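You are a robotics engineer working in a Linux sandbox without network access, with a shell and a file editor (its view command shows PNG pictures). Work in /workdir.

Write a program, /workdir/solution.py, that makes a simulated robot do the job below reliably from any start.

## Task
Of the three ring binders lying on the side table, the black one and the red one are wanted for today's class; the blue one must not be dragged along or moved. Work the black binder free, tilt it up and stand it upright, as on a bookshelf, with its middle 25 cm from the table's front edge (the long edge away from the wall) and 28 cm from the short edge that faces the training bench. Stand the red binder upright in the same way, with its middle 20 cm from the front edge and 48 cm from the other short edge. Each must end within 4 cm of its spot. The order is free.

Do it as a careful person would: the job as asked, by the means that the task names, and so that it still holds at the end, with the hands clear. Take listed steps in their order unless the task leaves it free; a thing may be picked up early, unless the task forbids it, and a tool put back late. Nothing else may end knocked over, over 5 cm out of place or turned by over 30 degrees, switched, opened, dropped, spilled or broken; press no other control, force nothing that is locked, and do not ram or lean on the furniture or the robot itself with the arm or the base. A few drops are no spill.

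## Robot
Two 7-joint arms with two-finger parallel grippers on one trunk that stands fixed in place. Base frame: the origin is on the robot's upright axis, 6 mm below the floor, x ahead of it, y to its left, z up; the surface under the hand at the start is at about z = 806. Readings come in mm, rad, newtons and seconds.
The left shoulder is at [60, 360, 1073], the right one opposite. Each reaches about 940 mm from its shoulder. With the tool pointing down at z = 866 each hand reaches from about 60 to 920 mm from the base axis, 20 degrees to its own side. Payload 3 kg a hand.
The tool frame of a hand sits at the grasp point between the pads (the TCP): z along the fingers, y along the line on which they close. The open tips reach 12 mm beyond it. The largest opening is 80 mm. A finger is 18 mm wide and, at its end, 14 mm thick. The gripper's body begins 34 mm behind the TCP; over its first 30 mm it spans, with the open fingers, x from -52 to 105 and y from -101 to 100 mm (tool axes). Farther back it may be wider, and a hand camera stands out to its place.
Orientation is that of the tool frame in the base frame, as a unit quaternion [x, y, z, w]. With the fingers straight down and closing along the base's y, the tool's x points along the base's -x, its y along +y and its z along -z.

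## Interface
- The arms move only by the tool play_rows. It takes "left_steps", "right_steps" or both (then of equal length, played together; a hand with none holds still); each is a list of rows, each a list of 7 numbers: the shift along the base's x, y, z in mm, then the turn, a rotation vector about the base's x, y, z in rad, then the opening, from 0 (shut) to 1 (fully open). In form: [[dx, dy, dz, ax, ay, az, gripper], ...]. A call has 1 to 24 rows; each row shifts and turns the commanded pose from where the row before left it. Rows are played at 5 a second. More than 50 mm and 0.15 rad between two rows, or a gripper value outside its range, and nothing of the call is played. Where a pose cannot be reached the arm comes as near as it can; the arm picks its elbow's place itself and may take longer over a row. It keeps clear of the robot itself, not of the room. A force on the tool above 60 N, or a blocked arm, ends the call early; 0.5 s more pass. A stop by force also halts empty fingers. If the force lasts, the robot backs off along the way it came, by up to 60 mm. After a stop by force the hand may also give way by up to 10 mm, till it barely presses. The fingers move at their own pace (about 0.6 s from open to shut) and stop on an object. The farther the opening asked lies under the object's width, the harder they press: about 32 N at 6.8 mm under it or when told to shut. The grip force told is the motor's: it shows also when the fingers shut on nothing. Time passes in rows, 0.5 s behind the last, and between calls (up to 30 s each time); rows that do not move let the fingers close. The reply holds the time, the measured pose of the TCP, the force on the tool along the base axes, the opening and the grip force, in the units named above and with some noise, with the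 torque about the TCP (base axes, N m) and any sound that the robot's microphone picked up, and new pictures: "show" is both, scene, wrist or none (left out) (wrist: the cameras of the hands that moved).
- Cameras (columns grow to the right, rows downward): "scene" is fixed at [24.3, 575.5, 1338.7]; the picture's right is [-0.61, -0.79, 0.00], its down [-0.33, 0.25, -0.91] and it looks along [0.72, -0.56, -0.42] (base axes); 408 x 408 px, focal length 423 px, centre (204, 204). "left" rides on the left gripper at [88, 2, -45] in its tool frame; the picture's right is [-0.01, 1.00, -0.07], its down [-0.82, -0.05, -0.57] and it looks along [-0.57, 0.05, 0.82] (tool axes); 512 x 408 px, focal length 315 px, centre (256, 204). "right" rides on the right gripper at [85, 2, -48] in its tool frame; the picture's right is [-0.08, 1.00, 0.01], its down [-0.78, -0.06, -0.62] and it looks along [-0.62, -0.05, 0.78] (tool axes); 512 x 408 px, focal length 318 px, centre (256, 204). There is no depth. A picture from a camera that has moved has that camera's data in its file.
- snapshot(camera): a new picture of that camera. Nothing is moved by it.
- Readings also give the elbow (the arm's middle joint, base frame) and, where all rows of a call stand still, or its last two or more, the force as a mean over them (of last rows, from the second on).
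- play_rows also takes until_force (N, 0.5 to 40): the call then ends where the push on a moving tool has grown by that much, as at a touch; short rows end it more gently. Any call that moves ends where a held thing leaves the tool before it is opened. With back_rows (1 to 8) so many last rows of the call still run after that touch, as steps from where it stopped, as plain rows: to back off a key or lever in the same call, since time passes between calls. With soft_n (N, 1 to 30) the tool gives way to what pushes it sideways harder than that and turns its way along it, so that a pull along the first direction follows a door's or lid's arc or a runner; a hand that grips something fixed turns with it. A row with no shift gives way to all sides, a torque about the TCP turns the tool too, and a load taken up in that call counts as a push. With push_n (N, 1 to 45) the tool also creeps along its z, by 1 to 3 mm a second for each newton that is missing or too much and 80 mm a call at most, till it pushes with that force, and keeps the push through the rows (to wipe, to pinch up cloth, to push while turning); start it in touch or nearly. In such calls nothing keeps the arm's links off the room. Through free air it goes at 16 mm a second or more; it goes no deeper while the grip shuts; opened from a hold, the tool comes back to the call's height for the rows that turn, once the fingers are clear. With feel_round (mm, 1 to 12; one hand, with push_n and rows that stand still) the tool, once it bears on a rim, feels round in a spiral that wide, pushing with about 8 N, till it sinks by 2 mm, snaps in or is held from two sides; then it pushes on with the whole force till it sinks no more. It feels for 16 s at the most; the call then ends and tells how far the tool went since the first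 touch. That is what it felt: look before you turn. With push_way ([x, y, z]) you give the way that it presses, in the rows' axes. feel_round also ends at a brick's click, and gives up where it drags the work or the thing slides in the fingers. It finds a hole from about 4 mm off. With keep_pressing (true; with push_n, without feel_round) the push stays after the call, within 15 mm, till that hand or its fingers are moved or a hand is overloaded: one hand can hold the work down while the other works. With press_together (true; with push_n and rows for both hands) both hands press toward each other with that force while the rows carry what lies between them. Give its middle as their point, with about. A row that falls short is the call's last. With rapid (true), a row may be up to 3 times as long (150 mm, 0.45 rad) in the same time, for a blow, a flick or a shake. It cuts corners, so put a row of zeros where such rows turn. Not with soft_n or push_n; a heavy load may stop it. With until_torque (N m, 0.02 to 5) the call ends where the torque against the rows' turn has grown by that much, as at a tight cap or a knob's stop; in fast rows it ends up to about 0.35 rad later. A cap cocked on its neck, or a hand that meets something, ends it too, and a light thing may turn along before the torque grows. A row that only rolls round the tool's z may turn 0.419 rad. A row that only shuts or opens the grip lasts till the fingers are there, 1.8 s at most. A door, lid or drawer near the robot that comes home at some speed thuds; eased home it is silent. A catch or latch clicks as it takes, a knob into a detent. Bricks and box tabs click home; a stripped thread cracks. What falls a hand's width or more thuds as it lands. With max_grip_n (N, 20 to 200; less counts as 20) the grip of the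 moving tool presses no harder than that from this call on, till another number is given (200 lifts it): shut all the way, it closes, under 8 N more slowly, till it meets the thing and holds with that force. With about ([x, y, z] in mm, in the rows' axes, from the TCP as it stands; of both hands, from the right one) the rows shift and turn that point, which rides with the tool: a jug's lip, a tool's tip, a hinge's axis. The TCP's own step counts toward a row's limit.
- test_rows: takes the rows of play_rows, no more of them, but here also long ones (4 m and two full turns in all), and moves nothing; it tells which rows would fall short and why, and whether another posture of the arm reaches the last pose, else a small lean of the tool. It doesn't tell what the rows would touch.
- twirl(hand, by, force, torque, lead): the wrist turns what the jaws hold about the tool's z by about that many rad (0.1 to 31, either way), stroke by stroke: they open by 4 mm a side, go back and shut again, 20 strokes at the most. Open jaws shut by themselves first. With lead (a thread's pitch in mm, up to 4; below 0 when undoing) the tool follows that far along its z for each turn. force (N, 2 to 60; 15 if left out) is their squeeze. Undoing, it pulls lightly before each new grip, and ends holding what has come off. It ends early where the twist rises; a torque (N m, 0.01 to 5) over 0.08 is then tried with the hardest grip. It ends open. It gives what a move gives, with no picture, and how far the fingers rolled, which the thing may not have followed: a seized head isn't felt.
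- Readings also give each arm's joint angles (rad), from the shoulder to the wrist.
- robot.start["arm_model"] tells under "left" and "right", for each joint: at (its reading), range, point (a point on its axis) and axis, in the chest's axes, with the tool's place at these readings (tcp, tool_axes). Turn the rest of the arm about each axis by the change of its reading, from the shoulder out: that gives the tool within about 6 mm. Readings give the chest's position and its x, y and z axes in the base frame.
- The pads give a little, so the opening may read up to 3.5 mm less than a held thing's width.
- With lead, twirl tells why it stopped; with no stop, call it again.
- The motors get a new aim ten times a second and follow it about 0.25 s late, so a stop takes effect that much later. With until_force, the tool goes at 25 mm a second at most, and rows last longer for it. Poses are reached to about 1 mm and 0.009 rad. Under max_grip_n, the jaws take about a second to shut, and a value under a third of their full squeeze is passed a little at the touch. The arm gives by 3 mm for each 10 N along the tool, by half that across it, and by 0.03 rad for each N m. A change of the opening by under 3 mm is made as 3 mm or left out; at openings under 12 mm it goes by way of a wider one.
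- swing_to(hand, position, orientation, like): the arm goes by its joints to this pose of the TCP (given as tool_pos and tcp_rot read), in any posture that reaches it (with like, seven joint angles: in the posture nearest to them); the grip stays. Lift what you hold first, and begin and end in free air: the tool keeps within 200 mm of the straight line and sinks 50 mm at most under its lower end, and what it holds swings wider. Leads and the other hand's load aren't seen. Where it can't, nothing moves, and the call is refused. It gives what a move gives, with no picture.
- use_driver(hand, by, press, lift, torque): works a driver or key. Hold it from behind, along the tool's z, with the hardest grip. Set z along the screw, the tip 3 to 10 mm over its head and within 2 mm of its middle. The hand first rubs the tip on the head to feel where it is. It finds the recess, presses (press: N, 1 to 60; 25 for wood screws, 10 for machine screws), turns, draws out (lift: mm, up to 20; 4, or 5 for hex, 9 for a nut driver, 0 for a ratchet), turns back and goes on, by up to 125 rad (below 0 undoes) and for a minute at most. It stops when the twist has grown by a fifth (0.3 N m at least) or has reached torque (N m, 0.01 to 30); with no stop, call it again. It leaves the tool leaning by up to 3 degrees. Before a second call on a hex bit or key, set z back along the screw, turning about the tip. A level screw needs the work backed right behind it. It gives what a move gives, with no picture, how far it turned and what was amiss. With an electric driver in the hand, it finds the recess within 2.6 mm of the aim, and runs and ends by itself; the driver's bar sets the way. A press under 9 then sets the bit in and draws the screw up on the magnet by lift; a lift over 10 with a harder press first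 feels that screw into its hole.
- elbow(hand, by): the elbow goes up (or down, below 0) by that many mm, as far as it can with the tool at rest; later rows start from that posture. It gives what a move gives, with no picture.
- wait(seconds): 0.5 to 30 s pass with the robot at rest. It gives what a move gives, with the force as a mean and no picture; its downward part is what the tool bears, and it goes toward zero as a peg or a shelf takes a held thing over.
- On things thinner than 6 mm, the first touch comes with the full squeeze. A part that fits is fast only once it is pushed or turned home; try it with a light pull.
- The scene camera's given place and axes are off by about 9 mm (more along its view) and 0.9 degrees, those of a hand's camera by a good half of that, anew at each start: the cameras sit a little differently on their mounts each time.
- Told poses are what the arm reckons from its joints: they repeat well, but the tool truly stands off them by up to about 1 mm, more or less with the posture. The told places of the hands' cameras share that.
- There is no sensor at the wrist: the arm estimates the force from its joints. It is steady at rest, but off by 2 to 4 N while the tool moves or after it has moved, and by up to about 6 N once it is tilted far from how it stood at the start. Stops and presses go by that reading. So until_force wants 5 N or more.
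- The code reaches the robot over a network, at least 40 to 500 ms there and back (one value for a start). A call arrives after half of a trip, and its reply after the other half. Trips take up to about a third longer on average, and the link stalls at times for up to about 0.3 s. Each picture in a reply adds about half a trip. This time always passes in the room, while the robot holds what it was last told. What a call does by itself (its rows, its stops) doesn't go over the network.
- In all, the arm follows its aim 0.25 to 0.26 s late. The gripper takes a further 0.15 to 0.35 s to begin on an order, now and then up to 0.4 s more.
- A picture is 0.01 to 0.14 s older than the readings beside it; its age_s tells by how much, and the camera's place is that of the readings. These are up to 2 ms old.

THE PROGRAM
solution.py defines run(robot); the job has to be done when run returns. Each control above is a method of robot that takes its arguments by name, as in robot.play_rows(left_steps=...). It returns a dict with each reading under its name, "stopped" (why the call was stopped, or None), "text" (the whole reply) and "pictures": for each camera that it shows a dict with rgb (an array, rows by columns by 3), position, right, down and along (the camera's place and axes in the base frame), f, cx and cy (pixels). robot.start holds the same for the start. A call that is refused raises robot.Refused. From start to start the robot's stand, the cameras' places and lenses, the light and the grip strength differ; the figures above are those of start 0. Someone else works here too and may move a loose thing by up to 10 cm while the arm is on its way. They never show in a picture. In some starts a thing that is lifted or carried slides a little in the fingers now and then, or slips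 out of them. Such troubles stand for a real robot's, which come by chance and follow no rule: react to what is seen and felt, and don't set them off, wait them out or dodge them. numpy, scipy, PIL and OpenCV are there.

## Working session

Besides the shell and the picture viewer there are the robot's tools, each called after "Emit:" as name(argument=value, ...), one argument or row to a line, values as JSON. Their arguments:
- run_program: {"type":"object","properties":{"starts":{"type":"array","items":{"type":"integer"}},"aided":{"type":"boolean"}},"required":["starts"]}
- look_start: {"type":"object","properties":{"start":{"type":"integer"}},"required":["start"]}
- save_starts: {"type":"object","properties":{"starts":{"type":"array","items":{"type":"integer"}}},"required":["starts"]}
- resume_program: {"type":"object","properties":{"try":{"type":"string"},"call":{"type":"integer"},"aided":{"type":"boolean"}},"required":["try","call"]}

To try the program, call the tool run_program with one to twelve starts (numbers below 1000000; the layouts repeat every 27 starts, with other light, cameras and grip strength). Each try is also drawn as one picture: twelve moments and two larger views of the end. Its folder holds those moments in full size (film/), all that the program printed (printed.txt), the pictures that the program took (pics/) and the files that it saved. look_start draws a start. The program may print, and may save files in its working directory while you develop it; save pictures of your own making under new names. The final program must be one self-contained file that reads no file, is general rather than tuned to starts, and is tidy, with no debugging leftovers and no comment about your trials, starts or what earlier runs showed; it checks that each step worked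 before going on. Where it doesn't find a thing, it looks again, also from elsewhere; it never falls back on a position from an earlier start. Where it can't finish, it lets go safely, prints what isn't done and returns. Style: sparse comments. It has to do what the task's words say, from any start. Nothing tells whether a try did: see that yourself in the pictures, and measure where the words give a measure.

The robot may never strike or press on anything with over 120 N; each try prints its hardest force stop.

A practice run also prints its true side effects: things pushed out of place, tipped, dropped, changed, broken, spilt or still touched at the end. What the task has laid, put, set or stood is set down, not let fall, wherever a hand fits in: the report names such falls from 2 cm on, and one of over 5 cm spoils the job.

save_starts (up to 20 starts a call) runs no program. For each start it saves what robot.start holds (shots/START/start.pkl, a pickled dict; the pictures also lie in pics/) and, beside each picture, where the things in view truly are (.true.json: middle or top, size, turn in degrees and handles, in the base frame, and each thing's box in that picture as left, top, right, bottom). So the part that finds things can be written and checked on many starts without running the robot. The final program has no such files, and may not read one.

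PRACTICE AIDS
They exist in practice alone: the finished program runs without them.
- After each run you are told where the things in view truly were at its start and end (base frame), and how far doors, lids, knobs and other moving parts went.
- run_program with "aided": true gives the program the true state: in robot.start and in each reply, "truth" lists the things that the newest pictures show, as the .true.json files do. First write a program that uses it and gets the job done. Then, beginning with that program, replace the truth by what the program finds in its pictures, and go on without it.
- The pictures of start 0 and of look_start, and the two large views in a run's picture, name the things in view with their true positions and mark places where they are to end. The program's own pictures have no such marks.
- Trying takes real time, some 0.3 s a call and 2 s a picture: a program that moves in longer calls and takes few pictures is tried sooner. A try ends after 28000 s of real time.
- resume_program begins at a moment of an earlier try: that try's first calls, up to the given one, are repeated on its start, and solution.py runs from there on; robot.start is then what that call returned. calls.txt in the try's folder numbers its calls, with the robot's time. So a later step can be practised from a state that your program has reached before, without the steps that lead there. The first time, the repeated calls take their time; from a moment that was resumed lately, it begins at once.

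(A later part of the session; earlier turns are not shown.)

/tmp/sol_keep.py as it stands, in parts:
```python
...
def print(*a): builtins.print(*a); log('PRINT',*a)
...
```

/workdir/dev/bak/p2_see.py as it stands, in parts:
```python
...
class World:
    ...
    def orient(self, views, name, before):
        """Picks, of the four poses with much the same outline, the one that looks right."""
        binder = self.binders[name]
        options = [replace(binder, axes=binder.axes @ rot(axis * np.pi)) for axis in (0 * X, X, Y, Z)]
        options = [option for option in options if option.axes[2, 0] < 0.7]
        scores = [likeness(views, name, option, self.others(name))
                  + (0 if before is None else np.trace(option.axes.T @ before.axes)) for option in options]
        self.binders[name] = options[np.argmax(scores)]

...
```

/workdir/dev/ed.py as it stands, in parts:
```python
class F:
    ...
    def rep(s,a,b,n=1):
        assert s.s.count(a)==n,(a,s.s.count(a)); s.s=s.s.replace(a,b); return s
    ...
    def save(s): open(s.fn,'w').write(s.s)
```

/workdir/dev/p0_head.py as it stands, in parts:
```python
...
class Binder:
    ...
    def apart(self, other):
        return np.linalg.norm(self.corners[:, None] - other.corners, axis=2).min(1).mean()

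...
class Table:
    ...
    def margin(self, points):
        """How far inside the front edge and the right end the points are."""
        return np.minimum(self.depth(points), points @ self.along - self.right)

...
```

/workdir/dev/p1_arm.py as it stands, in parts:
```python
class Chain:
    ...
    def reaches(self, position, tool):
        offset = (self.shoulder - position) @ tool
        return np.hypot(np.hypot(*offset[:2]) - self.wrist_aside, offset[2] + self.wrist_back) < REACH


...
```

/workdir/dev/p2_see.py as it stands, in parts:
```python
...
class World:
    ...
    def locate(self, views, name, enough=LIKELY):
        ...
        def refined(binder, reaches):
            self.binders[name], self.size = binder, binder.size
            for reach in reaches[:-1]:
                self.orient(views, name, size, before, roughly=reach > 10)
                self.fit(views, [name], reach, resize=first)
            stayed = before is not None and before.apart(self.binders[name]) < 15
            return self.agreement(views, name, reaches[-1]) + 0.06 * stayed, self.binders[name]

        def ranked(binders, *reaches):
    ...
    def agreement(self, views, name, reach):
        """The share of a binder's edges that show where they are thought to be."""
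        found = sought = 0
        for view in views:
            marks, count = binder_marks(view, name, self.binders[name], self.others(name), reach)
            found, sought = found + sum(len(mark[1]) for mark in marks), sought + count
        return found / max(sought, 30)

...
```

```bash
cd /workdir/dev && cat p1_arm.py; cat t4.py cmp.py t8.py meas.py fin.sh mk.sh
```

```text
class Chain:
    """Kinematics of one arm."""

    def __init__(self, start, hand):
        model = start["arm_model"][hand]
        chest, origin = np.array(start["chest axes"]).T, np.array(start["chest position"])
        self.rest = np.array(model["at"])
        self.low, self.high = np.array(model["range"]).T
        self.points = np.array(model["point"]) @ chest.T + origin
        self.axes = np.array([unit(chest @ axis) for axis in model["axis"]])
        self.tcp = chest @ model["tcp"] + origin
        self.tool = chest @ np.array(model["tool_axes"]).T
        self.shoulder = self.points[0]
        wrist = (self.points[5] - self.tcp) @ self.tool
        self.wrist_back, self.wrist_aside = -wrist[2], np.hypot(*wrist[:2])

    def forward(self, joints):
        turn, shift, points, axes = np.eye(3), np.zeros(3), [], []
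        for point, axis, angle in zip(self.points, self.axes, joints - self.rest):
            points.append(turn @ point + shift)
            axes.append(turn @ axis)
            step = rot(axis * angle)
            shift = shift + turn @ (point - step @ point)
            turn = turn @ step
        return turn @ self.tcp + shift, turn @ self.tool, np.array(points), np.array(axes)

    def solve(self, position, tool, joints, rounds=50):
        """Joint angles for a pose, kept away from their limits; None if none are found."""
        joints = np.array(joints, float)
        for left in range(rounds, -1, -1):
            tcp, now, points, axes = self.forward(joints)
            error = np.r_[(position - tcp) / 300, rotvec(tool @ now.T)]
            if left < 10 and np.abs(error).max() < 0.004:
                return joints
            jacobian = np.vstack([np.cross(axes, tcp - points).T / 300, axes.T])
            inverse = jacobian.T @ np.linalg.inv(jacobian @ jacobian.T + 1e-3 * np.eye(6))
            step = inverse @ error
            if left >= 10:
                push = 0.02 / (joints - self.low + 0.05) ** 2 - 0.02 / (self.high - joints + 0.05) ** 2
                step += (np.eye(7) - inverse @ jacobian) @ np.clip(push, -0.2, 0.2)
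            joints = np.clip(joints + step * min(1, 0.4 / (np.abs(step).max() + 1e-9)), self.low, self.high)
        return None

    def reaches(self, position, tool):
        offset = (self.shoulder - position) @ tool
        return np.hypot(np.hypot(*offset[:2]) - self.wrist_aside, offset[2] + self.wrist_back) < REACH


class Link:
    """Keeps the robot's newest readings."""

    def __init__(self, robot):
        self.robot = robot
        self.readings = dict(robot.start)

    def call(self, control, **arguments):
        try:
            reply = getattr(self.robot, control)(**arguments)
        except self.robot.Refused as refusal:
            raise Setback(f"{control} was refused: {refusal}") from refusal
        self.readings.update(reply)
        return reply


class Arm:
    def __init__(self, link, hand):
        self.link, self.hand, self.side = link, hand, SIDE[hand]
        self.chain = Chain(link.readings, hand)
        self.opening = 1.0
        picture = link.readings["pictures"][hand]
        self.eye, self.gaze = (picture["position"] - self.position) @ self.tool, picture["along"] @ self.tool

    def reading(self, name):
        return np.array(self.link.readings[f"{self.hand}_{name}"], float)

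    @property
    def position(self):
        return self.reading("tool_pos")

    @property
    def tool(self):
        return Rotation.from_quat(self.reading("tcp_rot")).as_matrix()

    @property
    def joints(self):
        return self.reading("joint angles")

    @property
    def load(self):
        return -self.reading("wrist_force")[2]

    @property
    def holding(self):
        return self.opening == 0 and self.reading("width") > 50

    def is_at(self, position, tool):
        return np.linalg.norm(self.position - position) < 12 and np.linalg.norm(rotvec(tool @ self.tool.T)) < 0.1

    def aimed(self, eye, target, tool):
        """The pose nearest to that tool's in which the hand's camera is at the eye and faces the target."""
        tool = turn_onto(tool @ self.gaze, unit(target - eye)) @ tool
        return eye - tool @ self.eye, tool

    def nearer(self, position, tool, shift=None):
        """The pose, moved by as little of the shift as brings it within reach."""
        if shift is None:
            shift = level(self.chain.shoulder - position) / 3
        for part in np.linspace(0, 1, 41):
            if self.chain.reaches(position + shift * part, tool):
                break
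        return position + shift * part, tool

    def spheres(self):
        """Spheres (x, y, z, radius) that cover the arm and its hand."""
        position, tool = self.position, self.tool
        joints = self.chain.forward(self.joints)[2]
        spine = [joints[0] - Z * 330, *joints[[0, 2, 3, 4]], position - tool[:, 2] * 235, position - tool[:, 2] * 135]
        result = [np.c_[np.linspace(a, b, 7), np.full(7, 80)] for a, b in zip(spine, spine[1:])]
        half = self.reading("width") / 2
        hand = [[0, y, -68, 44] for y in (-75, -38, 0, 38, 75)] + [[80, 0, -50, 34]]
        hand += [[0, sign * (half + out), z, radius] for sign in (-1, 1)
                 for out, z, radius in ((7, 3, 17), (13, -12, 17), (17, -26, 18))]
        hand = np.array(hand, float)
        return np.vstack(result + [np.c_[position + hand[:, :3] @ tool.T, hand[:, 3]]])

    def play(self, rows, **options):
        return self.link.call("play_rows", **{f"{self.hand}_steps": rows}, **options)["stopped"]

    def rows(self, poses):
        before = [(self.position, self.tool)] + poses[:-1]
        return [[*map(float, p1 - p0), *map(float, rotvec(r1 @ r0.T)), self.opening]
                for (p0, r0), (p1, r1) in zip(before, poses)]

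    def subdivided(self, poses, step, turn):
        fine = []
        for (p0, r0), (p1, r1) in zip([(self.position, self.tool)] + poses[:-1], poses):
            count = int(max(np.linalg.norm(p1 - p0) / step, np.linalg.norm(rotvec(r1 @ r0.T)) / turn)) + 1
            fine += [(p0 + (p1 - p0) * k / count, blend(r0, r1, k / count)) for k in range(1, count + 1)]
        return fine

    def follow(self, poses, step=35.0, turn=0.12, **options):
        """Goes through the poses; returns why it was stopped, or None."""
        rows = self.rows(self.subdivided(poses, step, turn))
        for first in range(0, len(rows), 24):
            stopped = self.play(rows[first:first + 24], **options)
            if stopped:
                return stopped
        return None

    def carry(self, poses):
        """Like follow, in short stretches, for as long as the load's weight is felt."""
        fine, start, before = self.subdivided(poses, 16, 0.135), self.position, 0.0
        while self.load > np.clip(before - 5, 1, 4):
            if not fine:
                return None
            start, before = self.position, self.load
            stopped, fine = self.play(self.rows(fine[:5])), fine[5:]
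            if stopped:
                return stopped
        # A load that has slid down drags and leans; going back a little rights it.
        self.follow([((start + self.position) / 2, self.tool)], step=8)
        return "its weight has gone from the hand"

    def settle(self, tare):
        """Seeks the height at which the held thing rests with its whole weight, and no more."""
        for _ in range(25):
            press = tare - self.load
            if 3 < press < 18:
                self.play([[0, 0, 0.15 * press, 0, 0, 0, self.opening]])
                return
            self.play([[0, 0, 2 if press > 3 else -2, 0, 0, 0, self.opening]])

    def release(self, tare):
        """Lets go and draws back. Should the thing ride along on a finger, it is put back."""
        position, tool = self.position, self.tool
        across = tool[:, 0] * np.sign((self.chain.shoulder - position) @ tool[:, 0])
        for _ in range(3):
            if self.holding:
                self.settle(tare)
            self.grip(1.0)
            self.follow([self.nearer(self.position - tool[:, 2] * way, tool, across * 70) for way in (20, 40, 70)], 12)
            self.grip(0.0)
            if not self.holding:
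                break
            self.follow([(position, tool)], step=10)
        self.grip(1.0)

    def travel(self, poses, **options):
        stopped = self.follow(poses, **options)
        if not self.is_at(*poses[-1]):
            raise Setback(f"the {self.hand} hand fell short ({stopped or 'out of reach'})")

    def go(self, position, tool=None, **options):
        self.travel([(position, self.tool if tool is None else tool)], **options)

    def feel(self, shift, force=6.0, step=1.7):
        """Moves till something is touched; tells whether something was."""
        return bool(self.follow([(self.position + shift, self.tool)], step=step, until_force=force))

    def grip(self, opening):
        self.opening = opening
        self.play([[0, 0, 0, 0, 0, 0, opening]] * 2)

    def swing(self, position, tool, posture):
        joints = self.chain.solve(position, tool, posture)
        self.link.call("swing_to", hand=self.hand, position=position.tolist(),
                       orientation=Rotation.from_matrix(tool).as_quat().tolist(),
                       like=[*map(float, posture if joints is None else joints)])
        if not self.is_at(position, tool):
            raise Setback(f"the {self.hand} arm was stopped in its swing")
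# replays every look_over and confirm of the runs; stores results for comparing versions
from sh import *
def one(d):
    L=pickle.load(open(d+'/looks.pkl','rb')); out=[]
    for i,r in enumerate(L):
        if r['tag']=='look_over':
            W=world_of(r); v=views_of(r,W)+views_of(L[i+1],W)
            for n in COLOURS:
                t=W.track(v,n); ok=t or W.locate(v,n); b=W.binders[n]
                a=W.agreement(v,n,6); wrong=[]
                for k in range(2):
                  for s in (-30,30):
                    W.binders[n]=b.moved(np.eye(3)[k]*s); wrong.append(W.agreement(v,n,6))
                W.binders[n]=b
                out.append((d[-12:],i,n,t,ok,a,max(wrong),b.centre,b.axes,b.standing))
    return out
if __name__=='__main__':
    import multiprocessing as mp
    ds=sum([sorted(glob.glob(f'/workdir/runs/{a}_start*')) for a in sys.argv[2:]],[])
    with mp.Pool(2) as p: R=sum(p.map(one,ds),[])
    pickle.dump(R,open(sys.argv[1],'wb'))
    for st in (False,True):
        a=np.array([r[5] for r in R if r[9]==st]); w=np.array([r[6] for r in R if r[9]==st])
        print('standing',st,len(a),'right',(100*np.percentile(a,[0,2,10,50])).round(),'wrong',(100*np.percentile(w,[50,90,100])).round(),'tracked',sum(r[3] for r in R if r[9]==st),'lost',sum(not r[4] for r in R if r[9]==st))
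import pickle,numpy as np,sys
A=pickle.load(open(sys.argv[1],'rb'));B=pickle.load(open(sys.argv[2],'rb'))
for a,b in zip(A,B):
    d=np.linalg.norm(a[7]-b[7]); r=np.degrees(np.arccos(np.clip((np.trace(a[8].T@b[8])-1)/2,-1,1)))
    if d>3 or r>2: print(a[:3],a[3],b[3],'%.2f %.2f'%(a[5],b[5]),a[7].round(),b[7].round(),'%.1f'%r)
from sh import *
L=pickle.load(open('/workdir/runs/041_start463304/looks.pkl','rb'))
for i in [k for k,r in enumerate(L) if r['tag']=='look_over'][1:3]:
  for n in (2,3,4):
    W=world_of(L[i]); V=sum([views_of(r,W) for r in L[i:i+n]],[])
    S=search_binder(V,'black',W.size,W.table,W.binders['black'])
    ok=W.locate(V,'black'); b=W.binders['black']
    print(i,n,[k for k,s in enumerate(S) if np.linalg.norm(s.centre-[749,-478,828])<90],ok,'%.2f'%W.agreement(V,'black',6),b.centre.round(),np.degrees(rotvec(b.axes)).round())
import sys,numpy as np
# start, black x y, table x y yaw, red x y
for l in sys.stdin:
    s,bx,by,tx,ty,yaw,rx,ry=map(float,l.split()); a=np.radians(yaw-180); R=np.array([[np.cos(a),-np.sin(a)],[np.sin(a),np.cos(a)]])
    b=np.array([bx-tx,by-ty])@R; r=np.array([rx-tx,ry-ty])@R
    print(int(s),'black front %.0f end %.0f off %.0f | red front %.0f end %.0f off %.0f'%(b[0]+375,b[1]+750,np.hypot(b[0]+125,b[1]+470),r[0]+375,750-r[1],np.hypot(r[0]+175,r[1]-270)))
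cd /workdir/dev; cat p0_head.py p1_arm.py p2_see.py p3_job.py > ../solution.py; python3 -m py_compile ../solution.py
cd /workdir/dev; cat p0_head.py p1_arm.py p2_see.py p3_job.py spy.py > ../solution.py; python3 -m py_compile ../solution.py
```

```bash
cd /workdir/dev && export OMP_NUM_THREADS=1 OPENBLAS_NUM_THREADS=1 && cat ed.py sh.py && python3 - <<'E'
from ed import F
F('p2_see.py').rep("""            stayed = before is not None and before.apart(self.binders[name]) < 15
            return self.agreement(views, name, reaches[-1]) + 0.06 * stayed, self.binders[name]
""","""            binder = self.binders[name]
            stayed, on_table = before is not None and before.apart(binder) < 15, self.table.margin(binder.centre) > 0
            return on_table * self.agreement(views, name, reaches[-1]) + 0.06 * stayed, binder
""").save()
E
ls /tmp/old.pkl; time python3 t4.py /tmp/new.pkl 024 025 026 027 028 && python3 cmp.py /tmp/old.pkl /tmp/new.pkl; python3 t8.py
```

```text
class F:
    def __init__(s,fn): s.fn=fn; s.s=open(fn).read()
    def rep(s,a,b,n=1):
        assert s.s.count(a)==n,(a,s.s.count(a)); s.s=s.s.replace(a,b); return s
    def between(s,a,b,new):
        i=s.s.index(a); j=s.s.index(b,i) if b else len(s.s); s.s=s.s[:i]+new+s.s[j:]; return s
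    def save(s): open(s.fn,'w').write(s.s)
from off import *
def world_of(rec):
    W=World(); m,s,t,b=rec['world']; W.mounts.update(m); W.size=s; W.table=Table(**t); W.binders={n:Binder(**x) for n,x in b.items()}; return W
# sh.py run:looks:worldlook ...
if __name__=='__main__':
    ims=[]
    for a in sys.argv[1:]:
        r,ls,w=a.split(':'); L=pickle.load(open(f'/workdir/runs/{r}/looks.pkl','rb')); W=world_of(L[int(w)])
        draw(sum([views_of(L[int(i)],W) for i in ls.split(',')],[]),W,cols=3); ims.append(np.array(Image.open('/tmp/z.png')))
    Image.fromarray(np.vstack(ims)).save('/tmp/z.png')
/tmp/old.pkl
standing False 448 right [58. 69. 79. 87.] wrong [47. 53. 67.] tracked 337 lost 0
standing True 242 right [54. 58. 68. 80.] wrong [42. 50. 68.] tracked 171 lost 0
('026_start174', 15, 'black') False False 0.55 0.71 [ 807. -315.  965.] [ 811. -324.  963.] 4.2
('028_start202', 5, 'blue') False False 0.89 1.00 [ 605. -230.  848.] [ 605. -233.  854.] 177.7
11 2 [7] True 0.78 [ 751. -485.  838.] [-134.  120.   -0.]
11 3 [2] True 0.71 [ 750. -485.  837.] [ 134. -120.   -0.]
11 4 [0, 5] True 0.79 [ 749. -480.  833.] [ 2.  2. 96.]
18 2 [11] True 0.79 [ 749. -481.  833.] [ 2.  2. 96.]
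18 3 [2] True 0.52 [ 754. -513.  831.] [-134.  120.    0.]
18 4 [0, 6] True 0.77 [ 749. -480.  833.] [ 2.  2. 96.]
real	2m56.848s
user	5m41.838s
sys	0m0.833s
```

```bash
cd /workdir/dev && cp p2_see.py bak/p2_v36.py && sh fin.sh && awk 'length>120' ../solution.py | wc -l; python3 -m pyflakes ../solution.py 2>&1 | head; grep -n "DBG\|pickle\|open(" ../solution.py; sed -n '/def locate/,/return found/p' ../solution.py
```

```text
0
python3.13: No module named pyflakes
    def locate(self, views, name, enough=LIKELY):
        """Seeks a binder afresh; tells whether it was found."""
        before, size, first = self.binders.pop(name, None), self.size, not self.binders

        def refined(binder, reaches):
            self.binders[name], self.size = binder, binder.size
            for reach in reaches[:-1]:
                self.orient(views, name, size, before, roughly=reach > 10)
                self.fit(views, [name], reach, resize=first)
            binder = self.binders[name]
            stayed, on_table = before is not None and before.apart(binder) < 15, self.table.margin(binder.centre) > 0
            return on_table * self.agreement(views, name, reaches[-1]) + 0.06 * stayed, binder

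        def ranked(binders, *reaches):
            return zip(*sorted((refined(binder, reaches) for binder in binders), key=lambda result: -result[0]))

        options = search_binder(views, name, size, self.table, before) + [before] * (before is not None)
        _, options = ranked(options, 20)
        crosswise = [binder.turned(rot(binder.axes[:, 2] * np.pi / 2), binder.centre) for binder in options[:2]]
        _, options = ranked([*options[:6], *(binder for binder in crosswise if binder.lying)], 26, 18, 12)
        scores, options = ranked(options[:3], 12, 9, 9 if first else 6)
        found = scores[0] > enough
        self.binders[name], self.size = (options[0], options[0].size) if found or not before else (before, size)
        return found
```

Emit:
run_program(
  starts=[700743,989158,207428,468195,50209,410498,749214,521551,349184,716115,309415,154301],
)

```text
start 700743: the program ran to its end; ended at 185 s after 104 calls; force stops 0; side effects: none; picture: runs/047_start700743/film.png
truly, at the start (base frame, mm): ring binder middle [649.0, -18.0, 912.0], turned 92.0 degrees; side table top top [922.0, 163.0, 802.0], turned -178.0 degrees; ring binder middle [643.0, 163.0, 835.0], turned 92.0 degrees; ring binder middle [653.0, -124.0, 835.0], turned 92.0 degrees
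truly, at the end (base frame, mm): ring binder middle [809.0, -325.0, 961.0], turned -89.0 degrees; side table top top [922.0, 163.0, 802.0], turned -178.0 degrees; ring binder middle [738.0, 423.0, 961.0], turned -89.0 degrees; ring binder middle [653.0, -124.0, 835.0], turned 92.0 degrees
The black binder stands on its spot.
The red binder stands on its spot.

start 989158: the program ran to its end; ended at 203 s after 99 calls; force stops 0; side effects: none; picture: runs/047_start989158/film.png
truly, at the start (base frame, mm): ring binder middle [618.0, -131.0, 919.0], turned 84.0 degrees; side table top top [914.0, 14.0, 809.0], turned 174.0 degrees; ring binder middle [638.0, 53.0, 842.0], turned 84.0 degrees; ring binder middle [607.0, -233.0, 842.0], turned 84.0 degrees
truly, at the end (base frame, mm): ring binder middle [739.0, -449.0, 968.0], turned -96.0 degrees; side table top top [914.0, 14.0, 809.0], turned 174.0 degrees; ring binder middle [766.0, 298.0, 968.0], turned -97.0 degrees; ring binder middle [606.0, -233.0, 842.0], turned 84.0 degrees
The black binder stands on its spot.
The red binder stands on its spot.

start 207428: the program ran to its end; ended at 185 s after 101 calls; force stops 0; side effects: none; picture: runs/047_start207428/film.png
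truly, at the start (base frame, mm): ring binder middle [637.0, 27.0, 914.0], turned 86.0 degrees; side table top top [928.0, 104.0, 807.0], turned 176.0 degrees; ring binder middle [654.0, 138.0, 839.0], turned 86.0 degrees; ring binder middle [659.0, -148.0, 839.0], turned 86.0 degrees
truly, at the end (base frame, mm): ring binder middle [767.0, -357.0, 972.0], turned -94.0 degrees; side table top top [928.0, 104.0, 807.0], turned 176.0 degrees; ring binder middle [765.0, 385.0, 972.0], turned -96.0 degrees; ring binder middle [659.0, -148.0, 839.0], turned 86.0 degrees
The black binder stands on its spot.
The red binder stands on its spot.

start 468195: the program ran to its end; ended at 457 s after 269 calls; force stops 0; side effects: none; picture: runs/047_start468195/film.png
truly, at the start (base frame, mm): ring binder middle [646.0, -8.0, 919.0], turned 93.0 degrees; side table top top [916.0, 178.0, 810.0], turned -177.0 degrees; ring binder middle [637.0, 175.0, 843.0], turned 93.0 degrees; ring binder middle [651.0, -113.0, 843.0], turned 93.0 degrees
truly, at the end (base frame, mm): ring binder middle [810.0, -306.0, 969.0], turned -88.0 degrees; side table top top [916.0, 178.0, 810.0], turned -177.0 degrees; ring binder middle [727.0, 439.0, 969.0], turned -88.0 degrees; ring binder middle [649.0, -113.0, 843.0], turned 93.0 degrees
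Looking again: the black binder slipped out.
Looking again: the black binder did not get all the way: its weight has gone from the hand.
Looking again: the red binder did not get all the way: its weight has gone from the hand.
Looking again: the red binder did not get all the way: its weight has gone from the hand.
Looking again: the red binder did not get all the way: its weight has gone from the hand.
The black binder stands on its spot.
The red binder stands on its spot.

start 50209: the program ran to its end; ended at 181 s after 101 calls; force stops 0; side effects: none; picture: runs/047_start50209/film.png
truly, at the start (base frame, mm): ring binder middle [668.0, 81.0, 904.0], turned 86.0 degrees; side table top top [951.0, 111.0, 800.0], turned 176.0 degrees; ring binder middle [676.0, 133.0, 832.0], turned 86.0 degrees; ring binder middle [697.0, -163.0, 832.0], turned 86.0 degrees
truly, at the end (base frame, mm): ring binder middle [794.0, -361.0, 961.0], turned -93.0 degrees; side table top top [951.0, 111.0, 800.0], turned 176.0 degrees; ring binder middle [790.0, 389.0, 961.0], turned -94.0 degrees; ring binder middle [697.0, -163.0, 832.0], turned 87.0 degrees
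The black binder stands on its spot.
The red binder stands on its spot.

start 410498: the program ran to its end; ended at 196 s after 101 calls; force stops 0; side effects: none; picture: runs/047_start410498/film.png
truly, at the start (base frame, mm): ring binder middle [658.0, -38.0, 907.0], turned 85.0 degrees; side table top top [951.0, 32.0, 793.0], turned 174.0 degrees; ring binder middle [679.0, 70.0, 827.0], turned 84.0 degrees; ring binder middle [684.0, -232.0, 827.0], turned 84.0 degrees
truly, at the end (base frame, mm): ring binder middle [777.0, -439.0, 958.0], turned -97.0 degrees; side table top top [951.0, 32.0, 793.0], turned 174.0 degrees; ring binder middle [799.0, 316.0, 958.0], turned -97.0 degrees; ring binder middle [684.0, -231.0, 827.0], turned 84.0 degrees
The black binder stands on its spot.
The red binder stands on its spot.

start 749214: the program ran to its end; ended at 333 s after 170 calls; force stops 0; side effects: none; picture: runs/047_start749214/film.png
truly, at the start (base frame, mm): ring binder middle [673.0, 3.0, 903.0], turned 84.0 degrees; side table top top [958.0, 19.0, 791.0], turned 174.0 degrees; ring binder middle [683.0, 52.0, 825.0], turned 84.0 degrees; ring binder middle [682.0, -223.0, 825.0], turned 84.0 degrees
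truly, at the end (base frame, mm): ring binder middle [781.0, -433.0, 953.0], turned -96.0 degrees; side table top top [958.0, 19.0, 791.0], turned 174.0 degrees; ring binder middle [812.0, 303.0, 953.0], turned -96.0 degrees; ring binder middle [682.0, -223.0, 825.0], turned 84.0 degrees
Looking again: the red binder did not get all the way: its weight has gone from the hand.
Looking again: the red binder did not get all the way: its weight has gone from the hand.
The black binder stands on its spot.
The red binder stands on its spot.

start 521551: the program ran to its end; ended at 354 s after 169 calls; force stops 0; side effects: none; picture: runs/047_start521551/film.png
truly, at the start (base frame, mm): ring binder middle [629.0, -18.0, 909.0], turned 92.0 degrees; side table top top [901.0, 168.0, 800.0], turned -178.0 degrees; ring binder middle [622.0, 168.0, 833.0], turned 92.0 degrees; ring binder middle [634.0, -122.0, 833.0], turned 92.0 degrees
truly, at the end (base frame, mm): ring binder middle [794.0, -317.0, 959.0], turned -88.0 degrees; side table top top [901.0, 168.0, 800.0], turned -178.0 degrees; ring binder middle [714.0, 427.0, 959.0], turned -88.0 degrees; ring binder middle [634.0, -122.0, 833.0], turned 92.0 degrees
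Looking again: the red binder did not get all the way: its weight has gone from the hand.
Looking again: the red binder did not get all the way: its weight has gone from the hand.
The black binder stands on its spot.
The red binder stands on its spot.

start 349184: the program ran to its end; ended at 194 s after 102 calls; force stops 0; side effects: none; picture: runs/047_start349184/film.png
truly, at the start (base frame, mm): ring binder middle [678.0, 116.0, 910.0], turned 92.0 degrees; ring binder middle [641.0, 163.0, 836.0], turned 91.0 degrees; ring binder middle [646.0, -128.0, 836.0], turned 91.0 degrees
truly, at the end (base frame, mm): ring binder middle [798.0, -326.0, 963.0], turned -90.0 degrees; side table top top [920.0, 158.0, 804.0], turned -179.0 degrees; ring binder middle [741.0, 422.0, 963.0], turned -89.0 degrees; ring binder middle [646.0, -128.0, 836.0], turned 91.0 degrees
The black binder stands on its spot.
The red binder stands on its spot.

start 716115: the program ran to its end; ended at 187 s after 100 calls; force stops 0; side effects: none; picture: runs/047_start716115/film.png
truly, at the start (base frame, mm): ring binder middle [620.0, -129.0, 915.0], turned 84.0 degrees; side table top top [915.0, 15.0, 806.0], turned 174.0 degrees; ring binder middle [639.0, 56.0, 839.0], turned 84.0 degrees; ring binder middle [609.0, -233.0, 839.0], turned 84.0 degrees
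truly, at the end (base frame, mm): ring binder middle [741.0, -447.0, 965.0], turned -96.0 degrees; side table top top [915.0, 15.0, 806.0], turned 174.0 degrees; ring binder middle [769.0, 299.0, 965.0], turned -96.0 degrees; ring binder middle [609.0, -233.0, 839.0], turned 84.0 degrees
The black binder stands on its spot.
The red binder stands on its spot.

start 309415: the program ran to its end; ended at 197 s after 103 calls; force stops 0; side effects: none; picture: runs/047_start309415/film.png
truly, at the start (base frame, mm): ring binder middle [674.0, 79.0, 909.0], turned 86.0 degrees; ring binder middle [653.0, 133.0, 833.0], turned 86.0 degrees; ring binder middle [666.0, -167.0, 833.0], turned 86.0 degrees
truly, at the end (base frame, mm): ring binder middle [765.0, -373.0, 966.0], turned -94.0 degrees; side table top top [926.0, 102.0, 801.0], turned 176.0 degrees; ring binder middle [769.0, 380.0, 966.0], turned -94.0 degrees; ring binder middle [666.0, -167.0, 833.0], turned 86.0 degrees
The black binder stands on its spot.
The red binder stands on its spot.

start 154301: the program ran to its end; ended at 301 s after 172 calls; force stops 0; side effects: none; picture: runs/047_start154301/film.png
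truly, at the start (base frame, mm): ring binder middle [668.0, -4.0, 909.0], turned 92.0 degrees; side table top top [939.0, 184.0, 799.0], turned -178.0 degrees; ring binder middle [659.0, 184.0, 832.0], turned 92.0 degrees; ring binder middle [672.0, -107.0, 832.0], turned 92.0 degrees
truly, at the end (base frame, mm): ring binder middle [831.0, -301.0, 958.0], turned -88.0 degrees; side table top top [939.0, 184.0, 799.0], turned -178.0 degrees; ring binder middle [748.0, 443.0, 958.0], turned -88.0 degrees; ring binder middle [672.0, -107.0, 832.0], turned 92.0 degrees
Looking again: the red binder did not get all the way: its weight has gone from the hand.
Looking again: the red binder did not get all the way: its weight has gone from the hand.
The black binder stands on its spot.
The red binder stands on its spot.
```

```bash
cd /workdir/dev && python3 meas.py <<'E'
700743 809 -325 922 163 -178 738 423
989158 739 -449 914 14 174 766 298
207428 767 -357 928 104 176 765 385
468195 810 -306 916 178 -177 727 439
50209 794 -361 951 111 176 790 389
410498 777 -439 951 32 174 799 316
749214 781 -433 958 19 174 812 303
521551 794 -317 901 168 -178 714 427
349184 798 -326 920 158 -179 741 422
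716115 741 -447 915 15 174 769 299
309415 765 -373 926 102 176 769 380
154301 831 -301 939 184 -178 748 443
E
cp ../solution.py bak/final_v3.py
```

```text
700743 black front 245 end 266 off 15 | red front 200 end 484 off 4
989158 black front 249 end 271 off 9 | red front 198 end 483 off 4
207428 black front 247 end 279 off 4 | red front 193 end 481 off 7
468195 black front 244 end 272 off 10 | red front 200 end 479 off 1
50209 black front 251 end 268 off 12 | red front 195 end 484 off 6
410498 black front 251 end 263 off 17 | red front 194 end 483 off 7
749214 black front 246 end 282 off 4 | red front 200 end 483 off 3
521551 black front 251 end 269 off 11 | red front 197 end 485 off 5
349184 black front 245 end 268 off 13 | red front 201 end 483 off 3
716115 black front 250 end 272 off 8 | red front 200 end 483 off 3
309415 black front 248 end 265 off 15 | red front 199 end 484 off 4
154301 black front 250 end 269 off 11 | red front 193 end 484 off 8
```

View /workdir/runs/047_start468195/film.png

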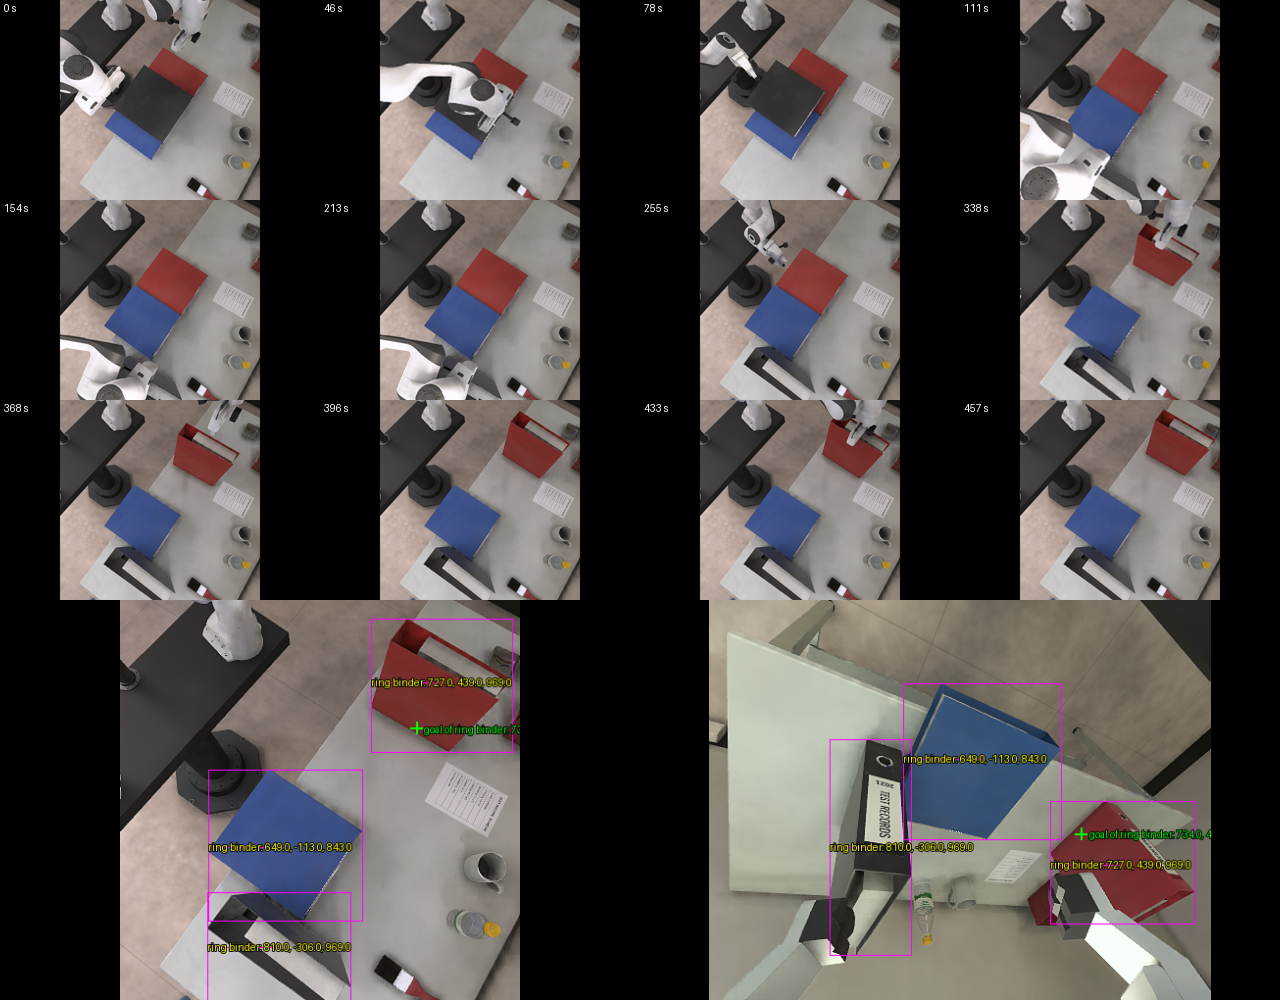

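Emit:
run_program(
  starts=[272562,814129,251207,260982,30133,36398,397605,408271,320468,321576,538900,581993],
)

```text
start 272562: the program ran to its end; ended at 194 s after 102 calls; force stops 0; side effects: none; picture: runs/048_start272562/film.png
truly, at the start (base frame, mm): ring binder middle [656.0, 19.0, 919.0], turned 86.0 degrees; side table top top [946.0, 98.0, 806.0], turned 176.0 degrees; ring binder middle [672.0, 126.0, 840.0], turned 86.0 degrees; ring binder middle [689.0, -174.0, 840.0], turned 86.0 degrees
truly, at the end (base frame, mm): ring binder middle [789.0, -379.0, 971.0], turned -93.0 degrees; side table top top [946.0, 98.0, 806.0], turned 176.0 degrees; ring binder middle [787.0, 376.0, 971.0], turned -94.0 degrees; ring binder middle [688.0, -174.0, 840.0], turned 87.0 degrees
The black binder stands on its spot.
The red binder stands on its spot.

start 814129: the program ran to its end; ended at 288 s after 151 calls; force stops 0; side effects: none; picture: runs/048_start814129/film.png
truly, at the start (base frame, mm): ring binder middle [667.0, 10.0, 906.0], turned 93.0 degrees; side table top top [936.0, 200.0, 797.0], turned -177.0 degrees; ring binder middle [656.0, 192.0, 830.0], turned 93.0 degrees; ring binder middle [673.0, -95.0, 830.0], turned 93.0 degrees
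truly, at the end (base frame, mm): ring binder middle [833.0, -288.0, 956.0], turned -88.0 degrees; side table top top [936.0, 200.0, 797.0], turned -177.0 degrees; ring binder middle [742.0, 456.0, 956.0], turned -88.0 degrees; ring binder middle [667.0, -95.0, 830.0], turned 94.0 degrees
Looking again: the black binder has moved.
The black binder stands on its spot.
The red binder stands on its spot.

start 251207: the program ran to its end; ended at 195 s after 103 calls; force stops 0; side effects: none; picture: runs/048_start251207/film.png
truly, at the start (base frame, mm): ring binder middle [659.0, -66.0, 902.0], turned 85.0 degrees; side table top top [951.0, 87.0, 793.0], turned 175.0 degrees; ring binder middle [674.0, 121.0, 825.0], turned 85.0 degrees; ring binder middle [651.0, -169.0, 825.0], turned 85.0 degrees
truly, at the end (base frame, mm): ring binder middle [783.0, -380.0, 951.0], turned -95.0 degrees; side table top top [951.0, 87.0, 793.0], turned 175.0 degrees; ring binder middle [796.0, 364.0, 951.0], turned -96.0 degrees; ring binder middle [649.0, -168.0, 825.0], turned 86.0 degrees
The black binder stands on its spot.
The red binder stands on its spot.

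start 260982: the program ran to its end; ended at 198 s after 105 calls; force stops 0; side effects: none; picture: runs/048_start260982/film.png
truly, at the start (base frame, mm): ring binder middle [635.0, 58.0, 911.0], turned 94.0 degrees; side table top top [910.0, 129.0, 806.0], turned -176.0 degrees; ring binder middle [636.0, 111.0, 837.0], turned 94.0 degrees; ring binder middle [687.0, -159.0, 837.0], turned 94.0 degrees
truly, at the end (base frame, mm): ring binder middle [819.0, -346.0, 965.0], turned -86.0 degrees; side table top top [910.0, 129.0, 806.0], turned -176.0 degrees; ring binder middle [720.0, 386.0, 965.0], turned -85.0 degrees; ring binder middle [686.0, -159.0, 837.0], turned 95.0 degrees
The black binder stands on its spot.
The red binder stands on its spot.

start 30133: the program ran to its end; ended at 205 s after 106 calls; force stops 0; side effects: none; picture: runs/048_start30133/film.png
truly, at the start (base frame, mm): ring binder middle [694.0, 72.0, 906.0], turned 89.0 degrees; side table top top [944.0, 108.0, 803.0], turned 179.0 degrees; ring binder middle [669.0, 124.0, 834.0], turned 89.0 degrees; ring binder middle [690.0, -158.0, 834.0], turned 89.0 degrees
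truly, at the end (base frame, mm): ring binder middle [810.0, -363.0, 968.0], turned -91.0 degrees; side table top top [944.0, 108.0, 803.0], turned 179.0 degrees; ring binder middle [772.0, 372.0, 968.0], turned -92.0 degrees; ring binder middle [690.0, -158.0, 834.0], turned 89.0 degrees
The black binder stands on its spot.
The red binder stands on its spot.

start 36398: the program ran to its end; ended at 189 s after 101 calls; force stops 0; side effects: none; picture: runs/048_start36398/film.png
truly, at the start (base frame, mm): ring binder middle [673.0, 78.0, 910.0], turned 93.0 degrees; side table top top [942.0, 186.0, 803.0], turned -177.0 degrees; ring binder middle [667.0, 186.0, 835.0], turned 93.0 degrees; ring binder middle [681.0, -107.0, 835.0], turned 93.0 degrees
truly, at the end (base frame, mm): ring binder middle [834.0, -296.0, 958.0], turned -88.0 degrees; side table top top [942.0, 186.0, 803.0], turned -177.0 degrees; ring binder middle [753.0, 445.0, 958.0], turned -88.0 degrees; ring binder middle [681.0, -107.0, 835.0], turned 93.0 degrees
The black binder stands on its spot.
The red binder stands on its spot.

start 397605: the program ran to its end; ended at 253 s after 136 calls; force stops 0; side effects: none; picture: runs/048_start397605/film.png
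truly, at the start (base frame, mm): ring binder middle [628.0, 111.0, 900.0], turned 94.0 degrees; side table top top [905.0, 231.0, 794.0], turned -176.0 degrees; ring binder middle [630.0, 221.0, 826.0], turned 94.0 degrees; ring binder middle [676.0, -58.0, 826.0], turned 94.0 degrees
truly, at the end (base frame, mm): ring binder middle [813.0, -247.0, 959.0], turned -87.0 degrees; side table top top [905.0, 231.0, 794.0], turned -176.0 degrees; ring binder middle [709.0, 482.0, 959.0], turned -86.0 degrees; ring binder middle [676.0, -58.0, 826.0], turned 94.0 degrees
Looking again: the red binder did not get all the way: its weight has gone from the hand.
The black binder stands on its spot.
The red binder stands on its spot.

start 408271: the program ran to its end; ended at 191 s after 101 calls; force stops 0; side effects: none; picture: runs/048_start408271/film.png
truly, at the start (base frame, mm): ring binder middle [658.0, -132.0, 908.0], turned 85.0 degrees; side table top top [952.0, 18.0, 798.0], turned 175.0 degrees; ring binder middle [675.0, 53.0, 831.0], turned 85.0 degrees; ring binder middle [649.0, -235.0, 831.0], turned 85.0 degrees
truly, at the end (base frame, mm): ring binder middle [783.0, -448.0, 957.0], turned -95.0 degrees; side table top top [952.0, 18.0, 798.0], turned 175.0 degrees; ring binder middle [800.0, 300.0, 957.0], turned -96.0 degrees; ring binder middle [648.0, -235.0, 831.0], turned 85.0 degrees
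The black binder stands on its spot.
The red binder stands on its spot.

start 320468: the program ran to its end; ended at 193 s after 101 calls; force stops 0; side effects: none; picture: runs/048_start320468/film.png
truly, at the start (base frame, mm): ring binder middle [691.0, -15.0, 902.0], turned 89.0 degrees; side table top top [979.0, 78.0, 793.0], turned 178.0 degrees; ring binder middle [704.0, 95.0, 826.0], turned 88.0 degrees; ring binder middle [721.0, -187.0, 825.0], turned 88.0 degrees
truly, at the end (base frame, mm): ring binder middle [838.0, -391.0, 958.0], turned -92.0 degrees; side table top top [979.0, 78.0, 793.0], turned 178.0 degrees; ring binder middle [809.0, 349.0, 958.0], turned -92.0 degrees; ring binder middle [721.0, -187.0, 826.0], turned 88.0 degrees
The black binder stands on its spot.
The red binder stands on its spot.

start 321576: the program ran to its end; ended at 196 s after 102 calls; force stops 0; side effects: none; picture: runs/048_start321576/film.png
truly, at the start (base frame, mm): ring binder middle [667.0, 180.0, 907.0], turned 97.0 degrees; ring binder middle [628.0, 227.0, 834.0], turned 96.0 degrees; ring binder middle [663.0, -84.0, 834.0], turned 96.0 degrees
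truly, at the end (base frame, mm): ring binder middle [828.0, -257.0, 955.0], turned -84.0 degrees; side table top top [899.0, 246.0, 803.0], turned -174.0 degrees; ring binder middle [695.0, 493.0, 955.0], turned -84.0 degrees; ring binder middle [662.0, -83.0, 834.0], turned 97.0 degrees
The black binder stands on its spot.
The red binder stands on its spot.

start 538900: the program ran to its end; ended at 277 s after 131 calls; force stops 0; side effects: none; picture: runs/048_start538900/film.png
truly, at the start (base frame, mm): ring binder middle [657.0, 13.0, 904.0], turned 97.0 degrees; side table top top [913.0, 218.0, 795.0], turned -173.0 degrees; ring binder middle [634.0, 198.0, 828.0], turned 97.0 degrees; ring binder middle [669.0, -91.0, 828.0], turned 97.0 degrees
truly, at the end (base frame, mm): ring binder middle [845.0, -272.0, 954.0], turned -84.0 degrees; side table top top [913.0, 218.0, 795.0], turned -173.0 degrees; ring binder middle [708.0, 463.0, 954.0], turned -84.0 degrees; ring binder middle [669.0, -91.0, 828.0], turned 97.0 degrees
Looking again: the red binder slipped out.
The black binder stands on its spot.
The red binder stands on its spot.

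start 581993: the program ran to its end; ended at 193 s after 104 calls; force stops 0; side effects: none; picture: runs/048_start581993/film.png
truly, at the start (base frame, mm): ring binder middle [670.0, 91.0, 894.0], turned 90.0 degrees; side table top top [951.0, 140.0, 791.0], turned -180.0 degrees; ring binder middle [675.0, 140.0, 822.0], turned 90.0 degrees; ring binder middle [716.0, -149.0, 822.0], turned 90.0 degrees
truly, at the end (base frame, mm): ring binder middle [825.0, -354.0, 953.0], turned -90.0 degrees; side table top top [951.0, 140.0, 791.0], turned -180.0 degrees; ring binder middle [773.0, 398.0, 953.0], turned -90.0 degrees; ring binder middle [716.0, -149.0, 822.0], turned 90.0 degrees
The black binder stands on its spot.
The red binder stands on its spot.
```

```bash
cd /workdir/dev && cmp ../solution.py bak/final_v3.py && echo same && python3 meas.py <<'E'
272562 789 -379 946 98 176 787 376
814129 833 -288 936 200 -177 742 456
251207 783 -380 951 87 175 796 364
260982 819 -346 910 129 -176 720 386
30133 810 -363 944 108 179 772 372
36398 834 -296 942 186 -177 753 445
397605 813 -247 905 231 -176 709 482
408271 783 -448 952 18 175 800 300
320468 838 -391 979 78 178 809 349
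321576 828 -257 899 246 -174 695 493
538900 845 -272 913 218 -173 708 463
581993 825 -354 951 140 -180 773 398
E
cut -c1-170 ../runs/048_start814129/calls.txt | sed -n 20,90p
```

```text
same
272562 black front 252 end 263 off 17 | red front 197 end 484 off 5
814129 black front 247 end 268 off 12 | red front 195 end 484 off 7
251207 black front 248 end 270 off 10 | red front 196 end 488 off 8
260982 black front 251 end 283 off 3 | red front 203 end 480 off 3
30133 black front 249 end 277 off 3 | red front 198 end 489 off 9
36398 black front 242 end 274 off 10 | red front 200 end 481 off 1
397605 black front 250 end 280 off 0 | red front 197 end 486 off 7
408271 black front 247 end 271 off 9 | red front 199 end 482 off 3
320468 black front 250 end 276 off 4 | red front 196 end 485 off 7
321576 black front 252 end 257 off 23 | red front 198 end 483 off 4
538900 black front 248 end 272 off 8 | red front 201 end 482 off 2
581993 black front 249 end 256 off 24 | red front 197 end 492 off 12
20 48.6 s swing_to
21 50.4 s play_rows
22 50.6 s snapshot
23 51.0 s snapshot
24 55.0 s play_rows
25 58.3 s play_rows
26 60.1 s play_rows
27 62.1 s play_rows
28 65.7 s swing_to
29 66.0 s snapshot
30 66.4 s snapshot
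31 66.8 s snapshot
32 72.5 s play_rows
33 76.4 s play_rows
34 78.8 s play_rows
35 81.3 s swing_to
36 81.5 s snapshot
37 82.0 s snapshot
38 84.5 s play_rows
39 84.8 s snapshot
40 85.2 s snapshot
41 90.3 s play_rows
42 92.4 s play_rows
43 92.7 s snapshot
44 93.1 s snapshot
45 95.2 s play_rows
46 96.1 s play_rows
47 97.1 s play_rows
48 98.1 s play_rows
49 99.6 s play_rows
50 101.8 s play_rows
51 103.8 s play_rows
52 105.5 s play_rows
53 108.1 s play_rows
54 111.3 s swing_to
55 111.6 s snapshot
56 112.0 s snapshot
57 112.5 s snapshot
58 114.6 s play_rows
59 116.8 s play_rows
60 117.1 s snapshot
61 117.5 s snapshot
62 120.8 s play_rows
63 123.2 s play_rows
64 123.4 s snapshot
65 123.9 s snapshot
66 135.5 s swing_to
67 137.7 s swing_to
68 141.5 s swing_to
69 143.3 s play_rows
70 143.5 s snapshot
71 143.9 s snapshot
72 147.9 s play_rows
73 150.4 s play_rows
74 152.2 s play_rows
75 154.2 s play_rows
76 157.9 s swing_to
77 158.2 s snapshot
78 158.6 s snapshot
79 159.1 s snapshot
80 163.2 s play_rows
81 166.9 s play_rows
82 169.3 s play_rows
83 171.9 s swing_to
84 172.2 s snapshot
85 172.6 s snapshot
86 175.1 s play_rows
87 175.4 s snapshot
88 175.8 s snapshot
89 181.1 s play_rows
90 183.0 s play_rows
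```

View /workdir/runs/048_start814129/film.png

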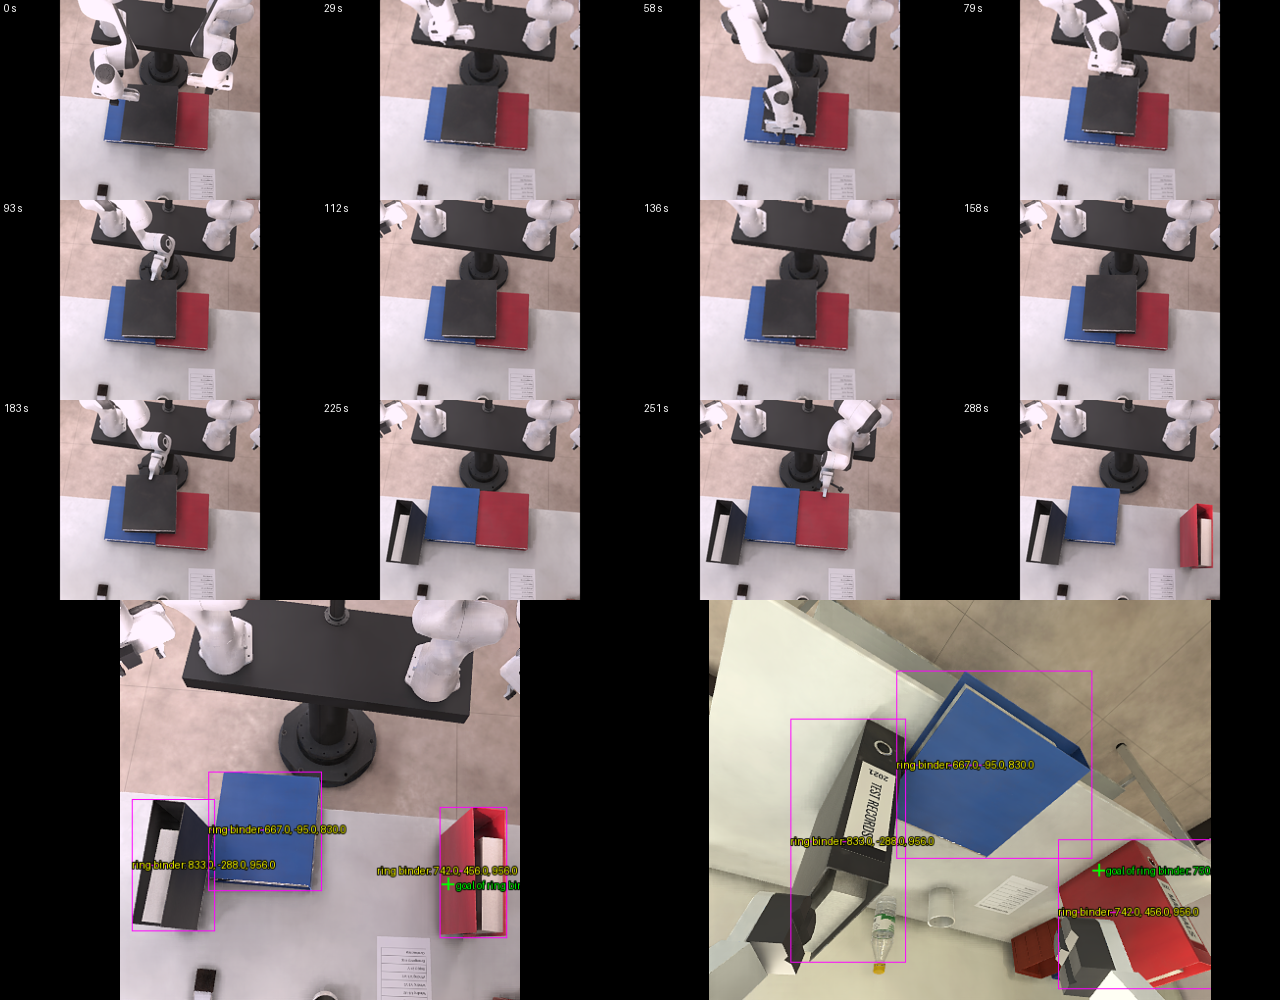

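```bash
cd /workdir && python3 - <<'E'
import ast,re,collections
s=open('solution.py').read(); t=ast.parse(s)
words=collections.Counter(re.findall(r'[A-Za-z_]\w*',s))
names=set()
for n in ast.walk(t):
    if isinstance(n,(ast.FunctionDef,ast.ClassDef)): names.add(n.name)
    if isinstance(n,ast.Name) and isinstance(n.ctx,ast.Store): names.add(n.id)
    if isinstance(n,ast.Attribute) and isinstance(n.ctx,ast.Store): names.add(n.attr)
    if isinstance(n,ast.alias): names.add(n.asname or n.name)
print('used once:',[n for n in names if words[n]<2])
for f in ast.walk(t):
    if isinstance(f,ast.FunctionDef):
        loads={n.id for n in ast.walk(f) if isinstance(n,ast.Name) and isinstance(n.ctx,ast.Load)}
        st={n.id for n in ast.walk(f) if isinstance(n,ast.Name) and isinstance(n.ctx,ast.Store)}|{a.arg for a in f.args.args}
        u=st-loads-{'_','self'}
        if u: print(f.name,u)
E
grep -n "#" solution.py; grep -n "print(" solution.py; wc -l solution.py
```

```text
used once: []
15:# Per binder: the table's end that it is measured from, mm from the front edge, mm from that end.
16:# The training bench stands beyond the table's right end.
317:        # A load that has slid down drags and leans; going back a little rights it.
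376:# Top end, foot, open edge, spine, back cover, front cover; corners anticlockwise from outside.
501:                # Gloss can turn it grey; it still stays darker than the table, and colourless.
508:        # Light bleeds into the dark binders by most of a pixel.
609:    # Table and floor can be equally light, so hue is stressed.
779:# Viewpoints of the left camera: its place, what it looks at, the hand's turn. The right one mirrors them.
794:# Per way of taking a binder: the side of it that the camera is on (1: the spine's), the hand's lean toward
795:# the open edge, which adds reach once the spine faces the robot, and the arm's posture at a lying binder.
868:        # How far off its spot each binder may be left; nothing counts before a hand has set it down.
1167:                print(f"Looking again: {setback}.")
1179:        print(f"Stopping: {setback}.")
1181:        print(f"The {name} binder stands on its spot." if job.placed(name, TOO_FAR)
1182 solution.py
```

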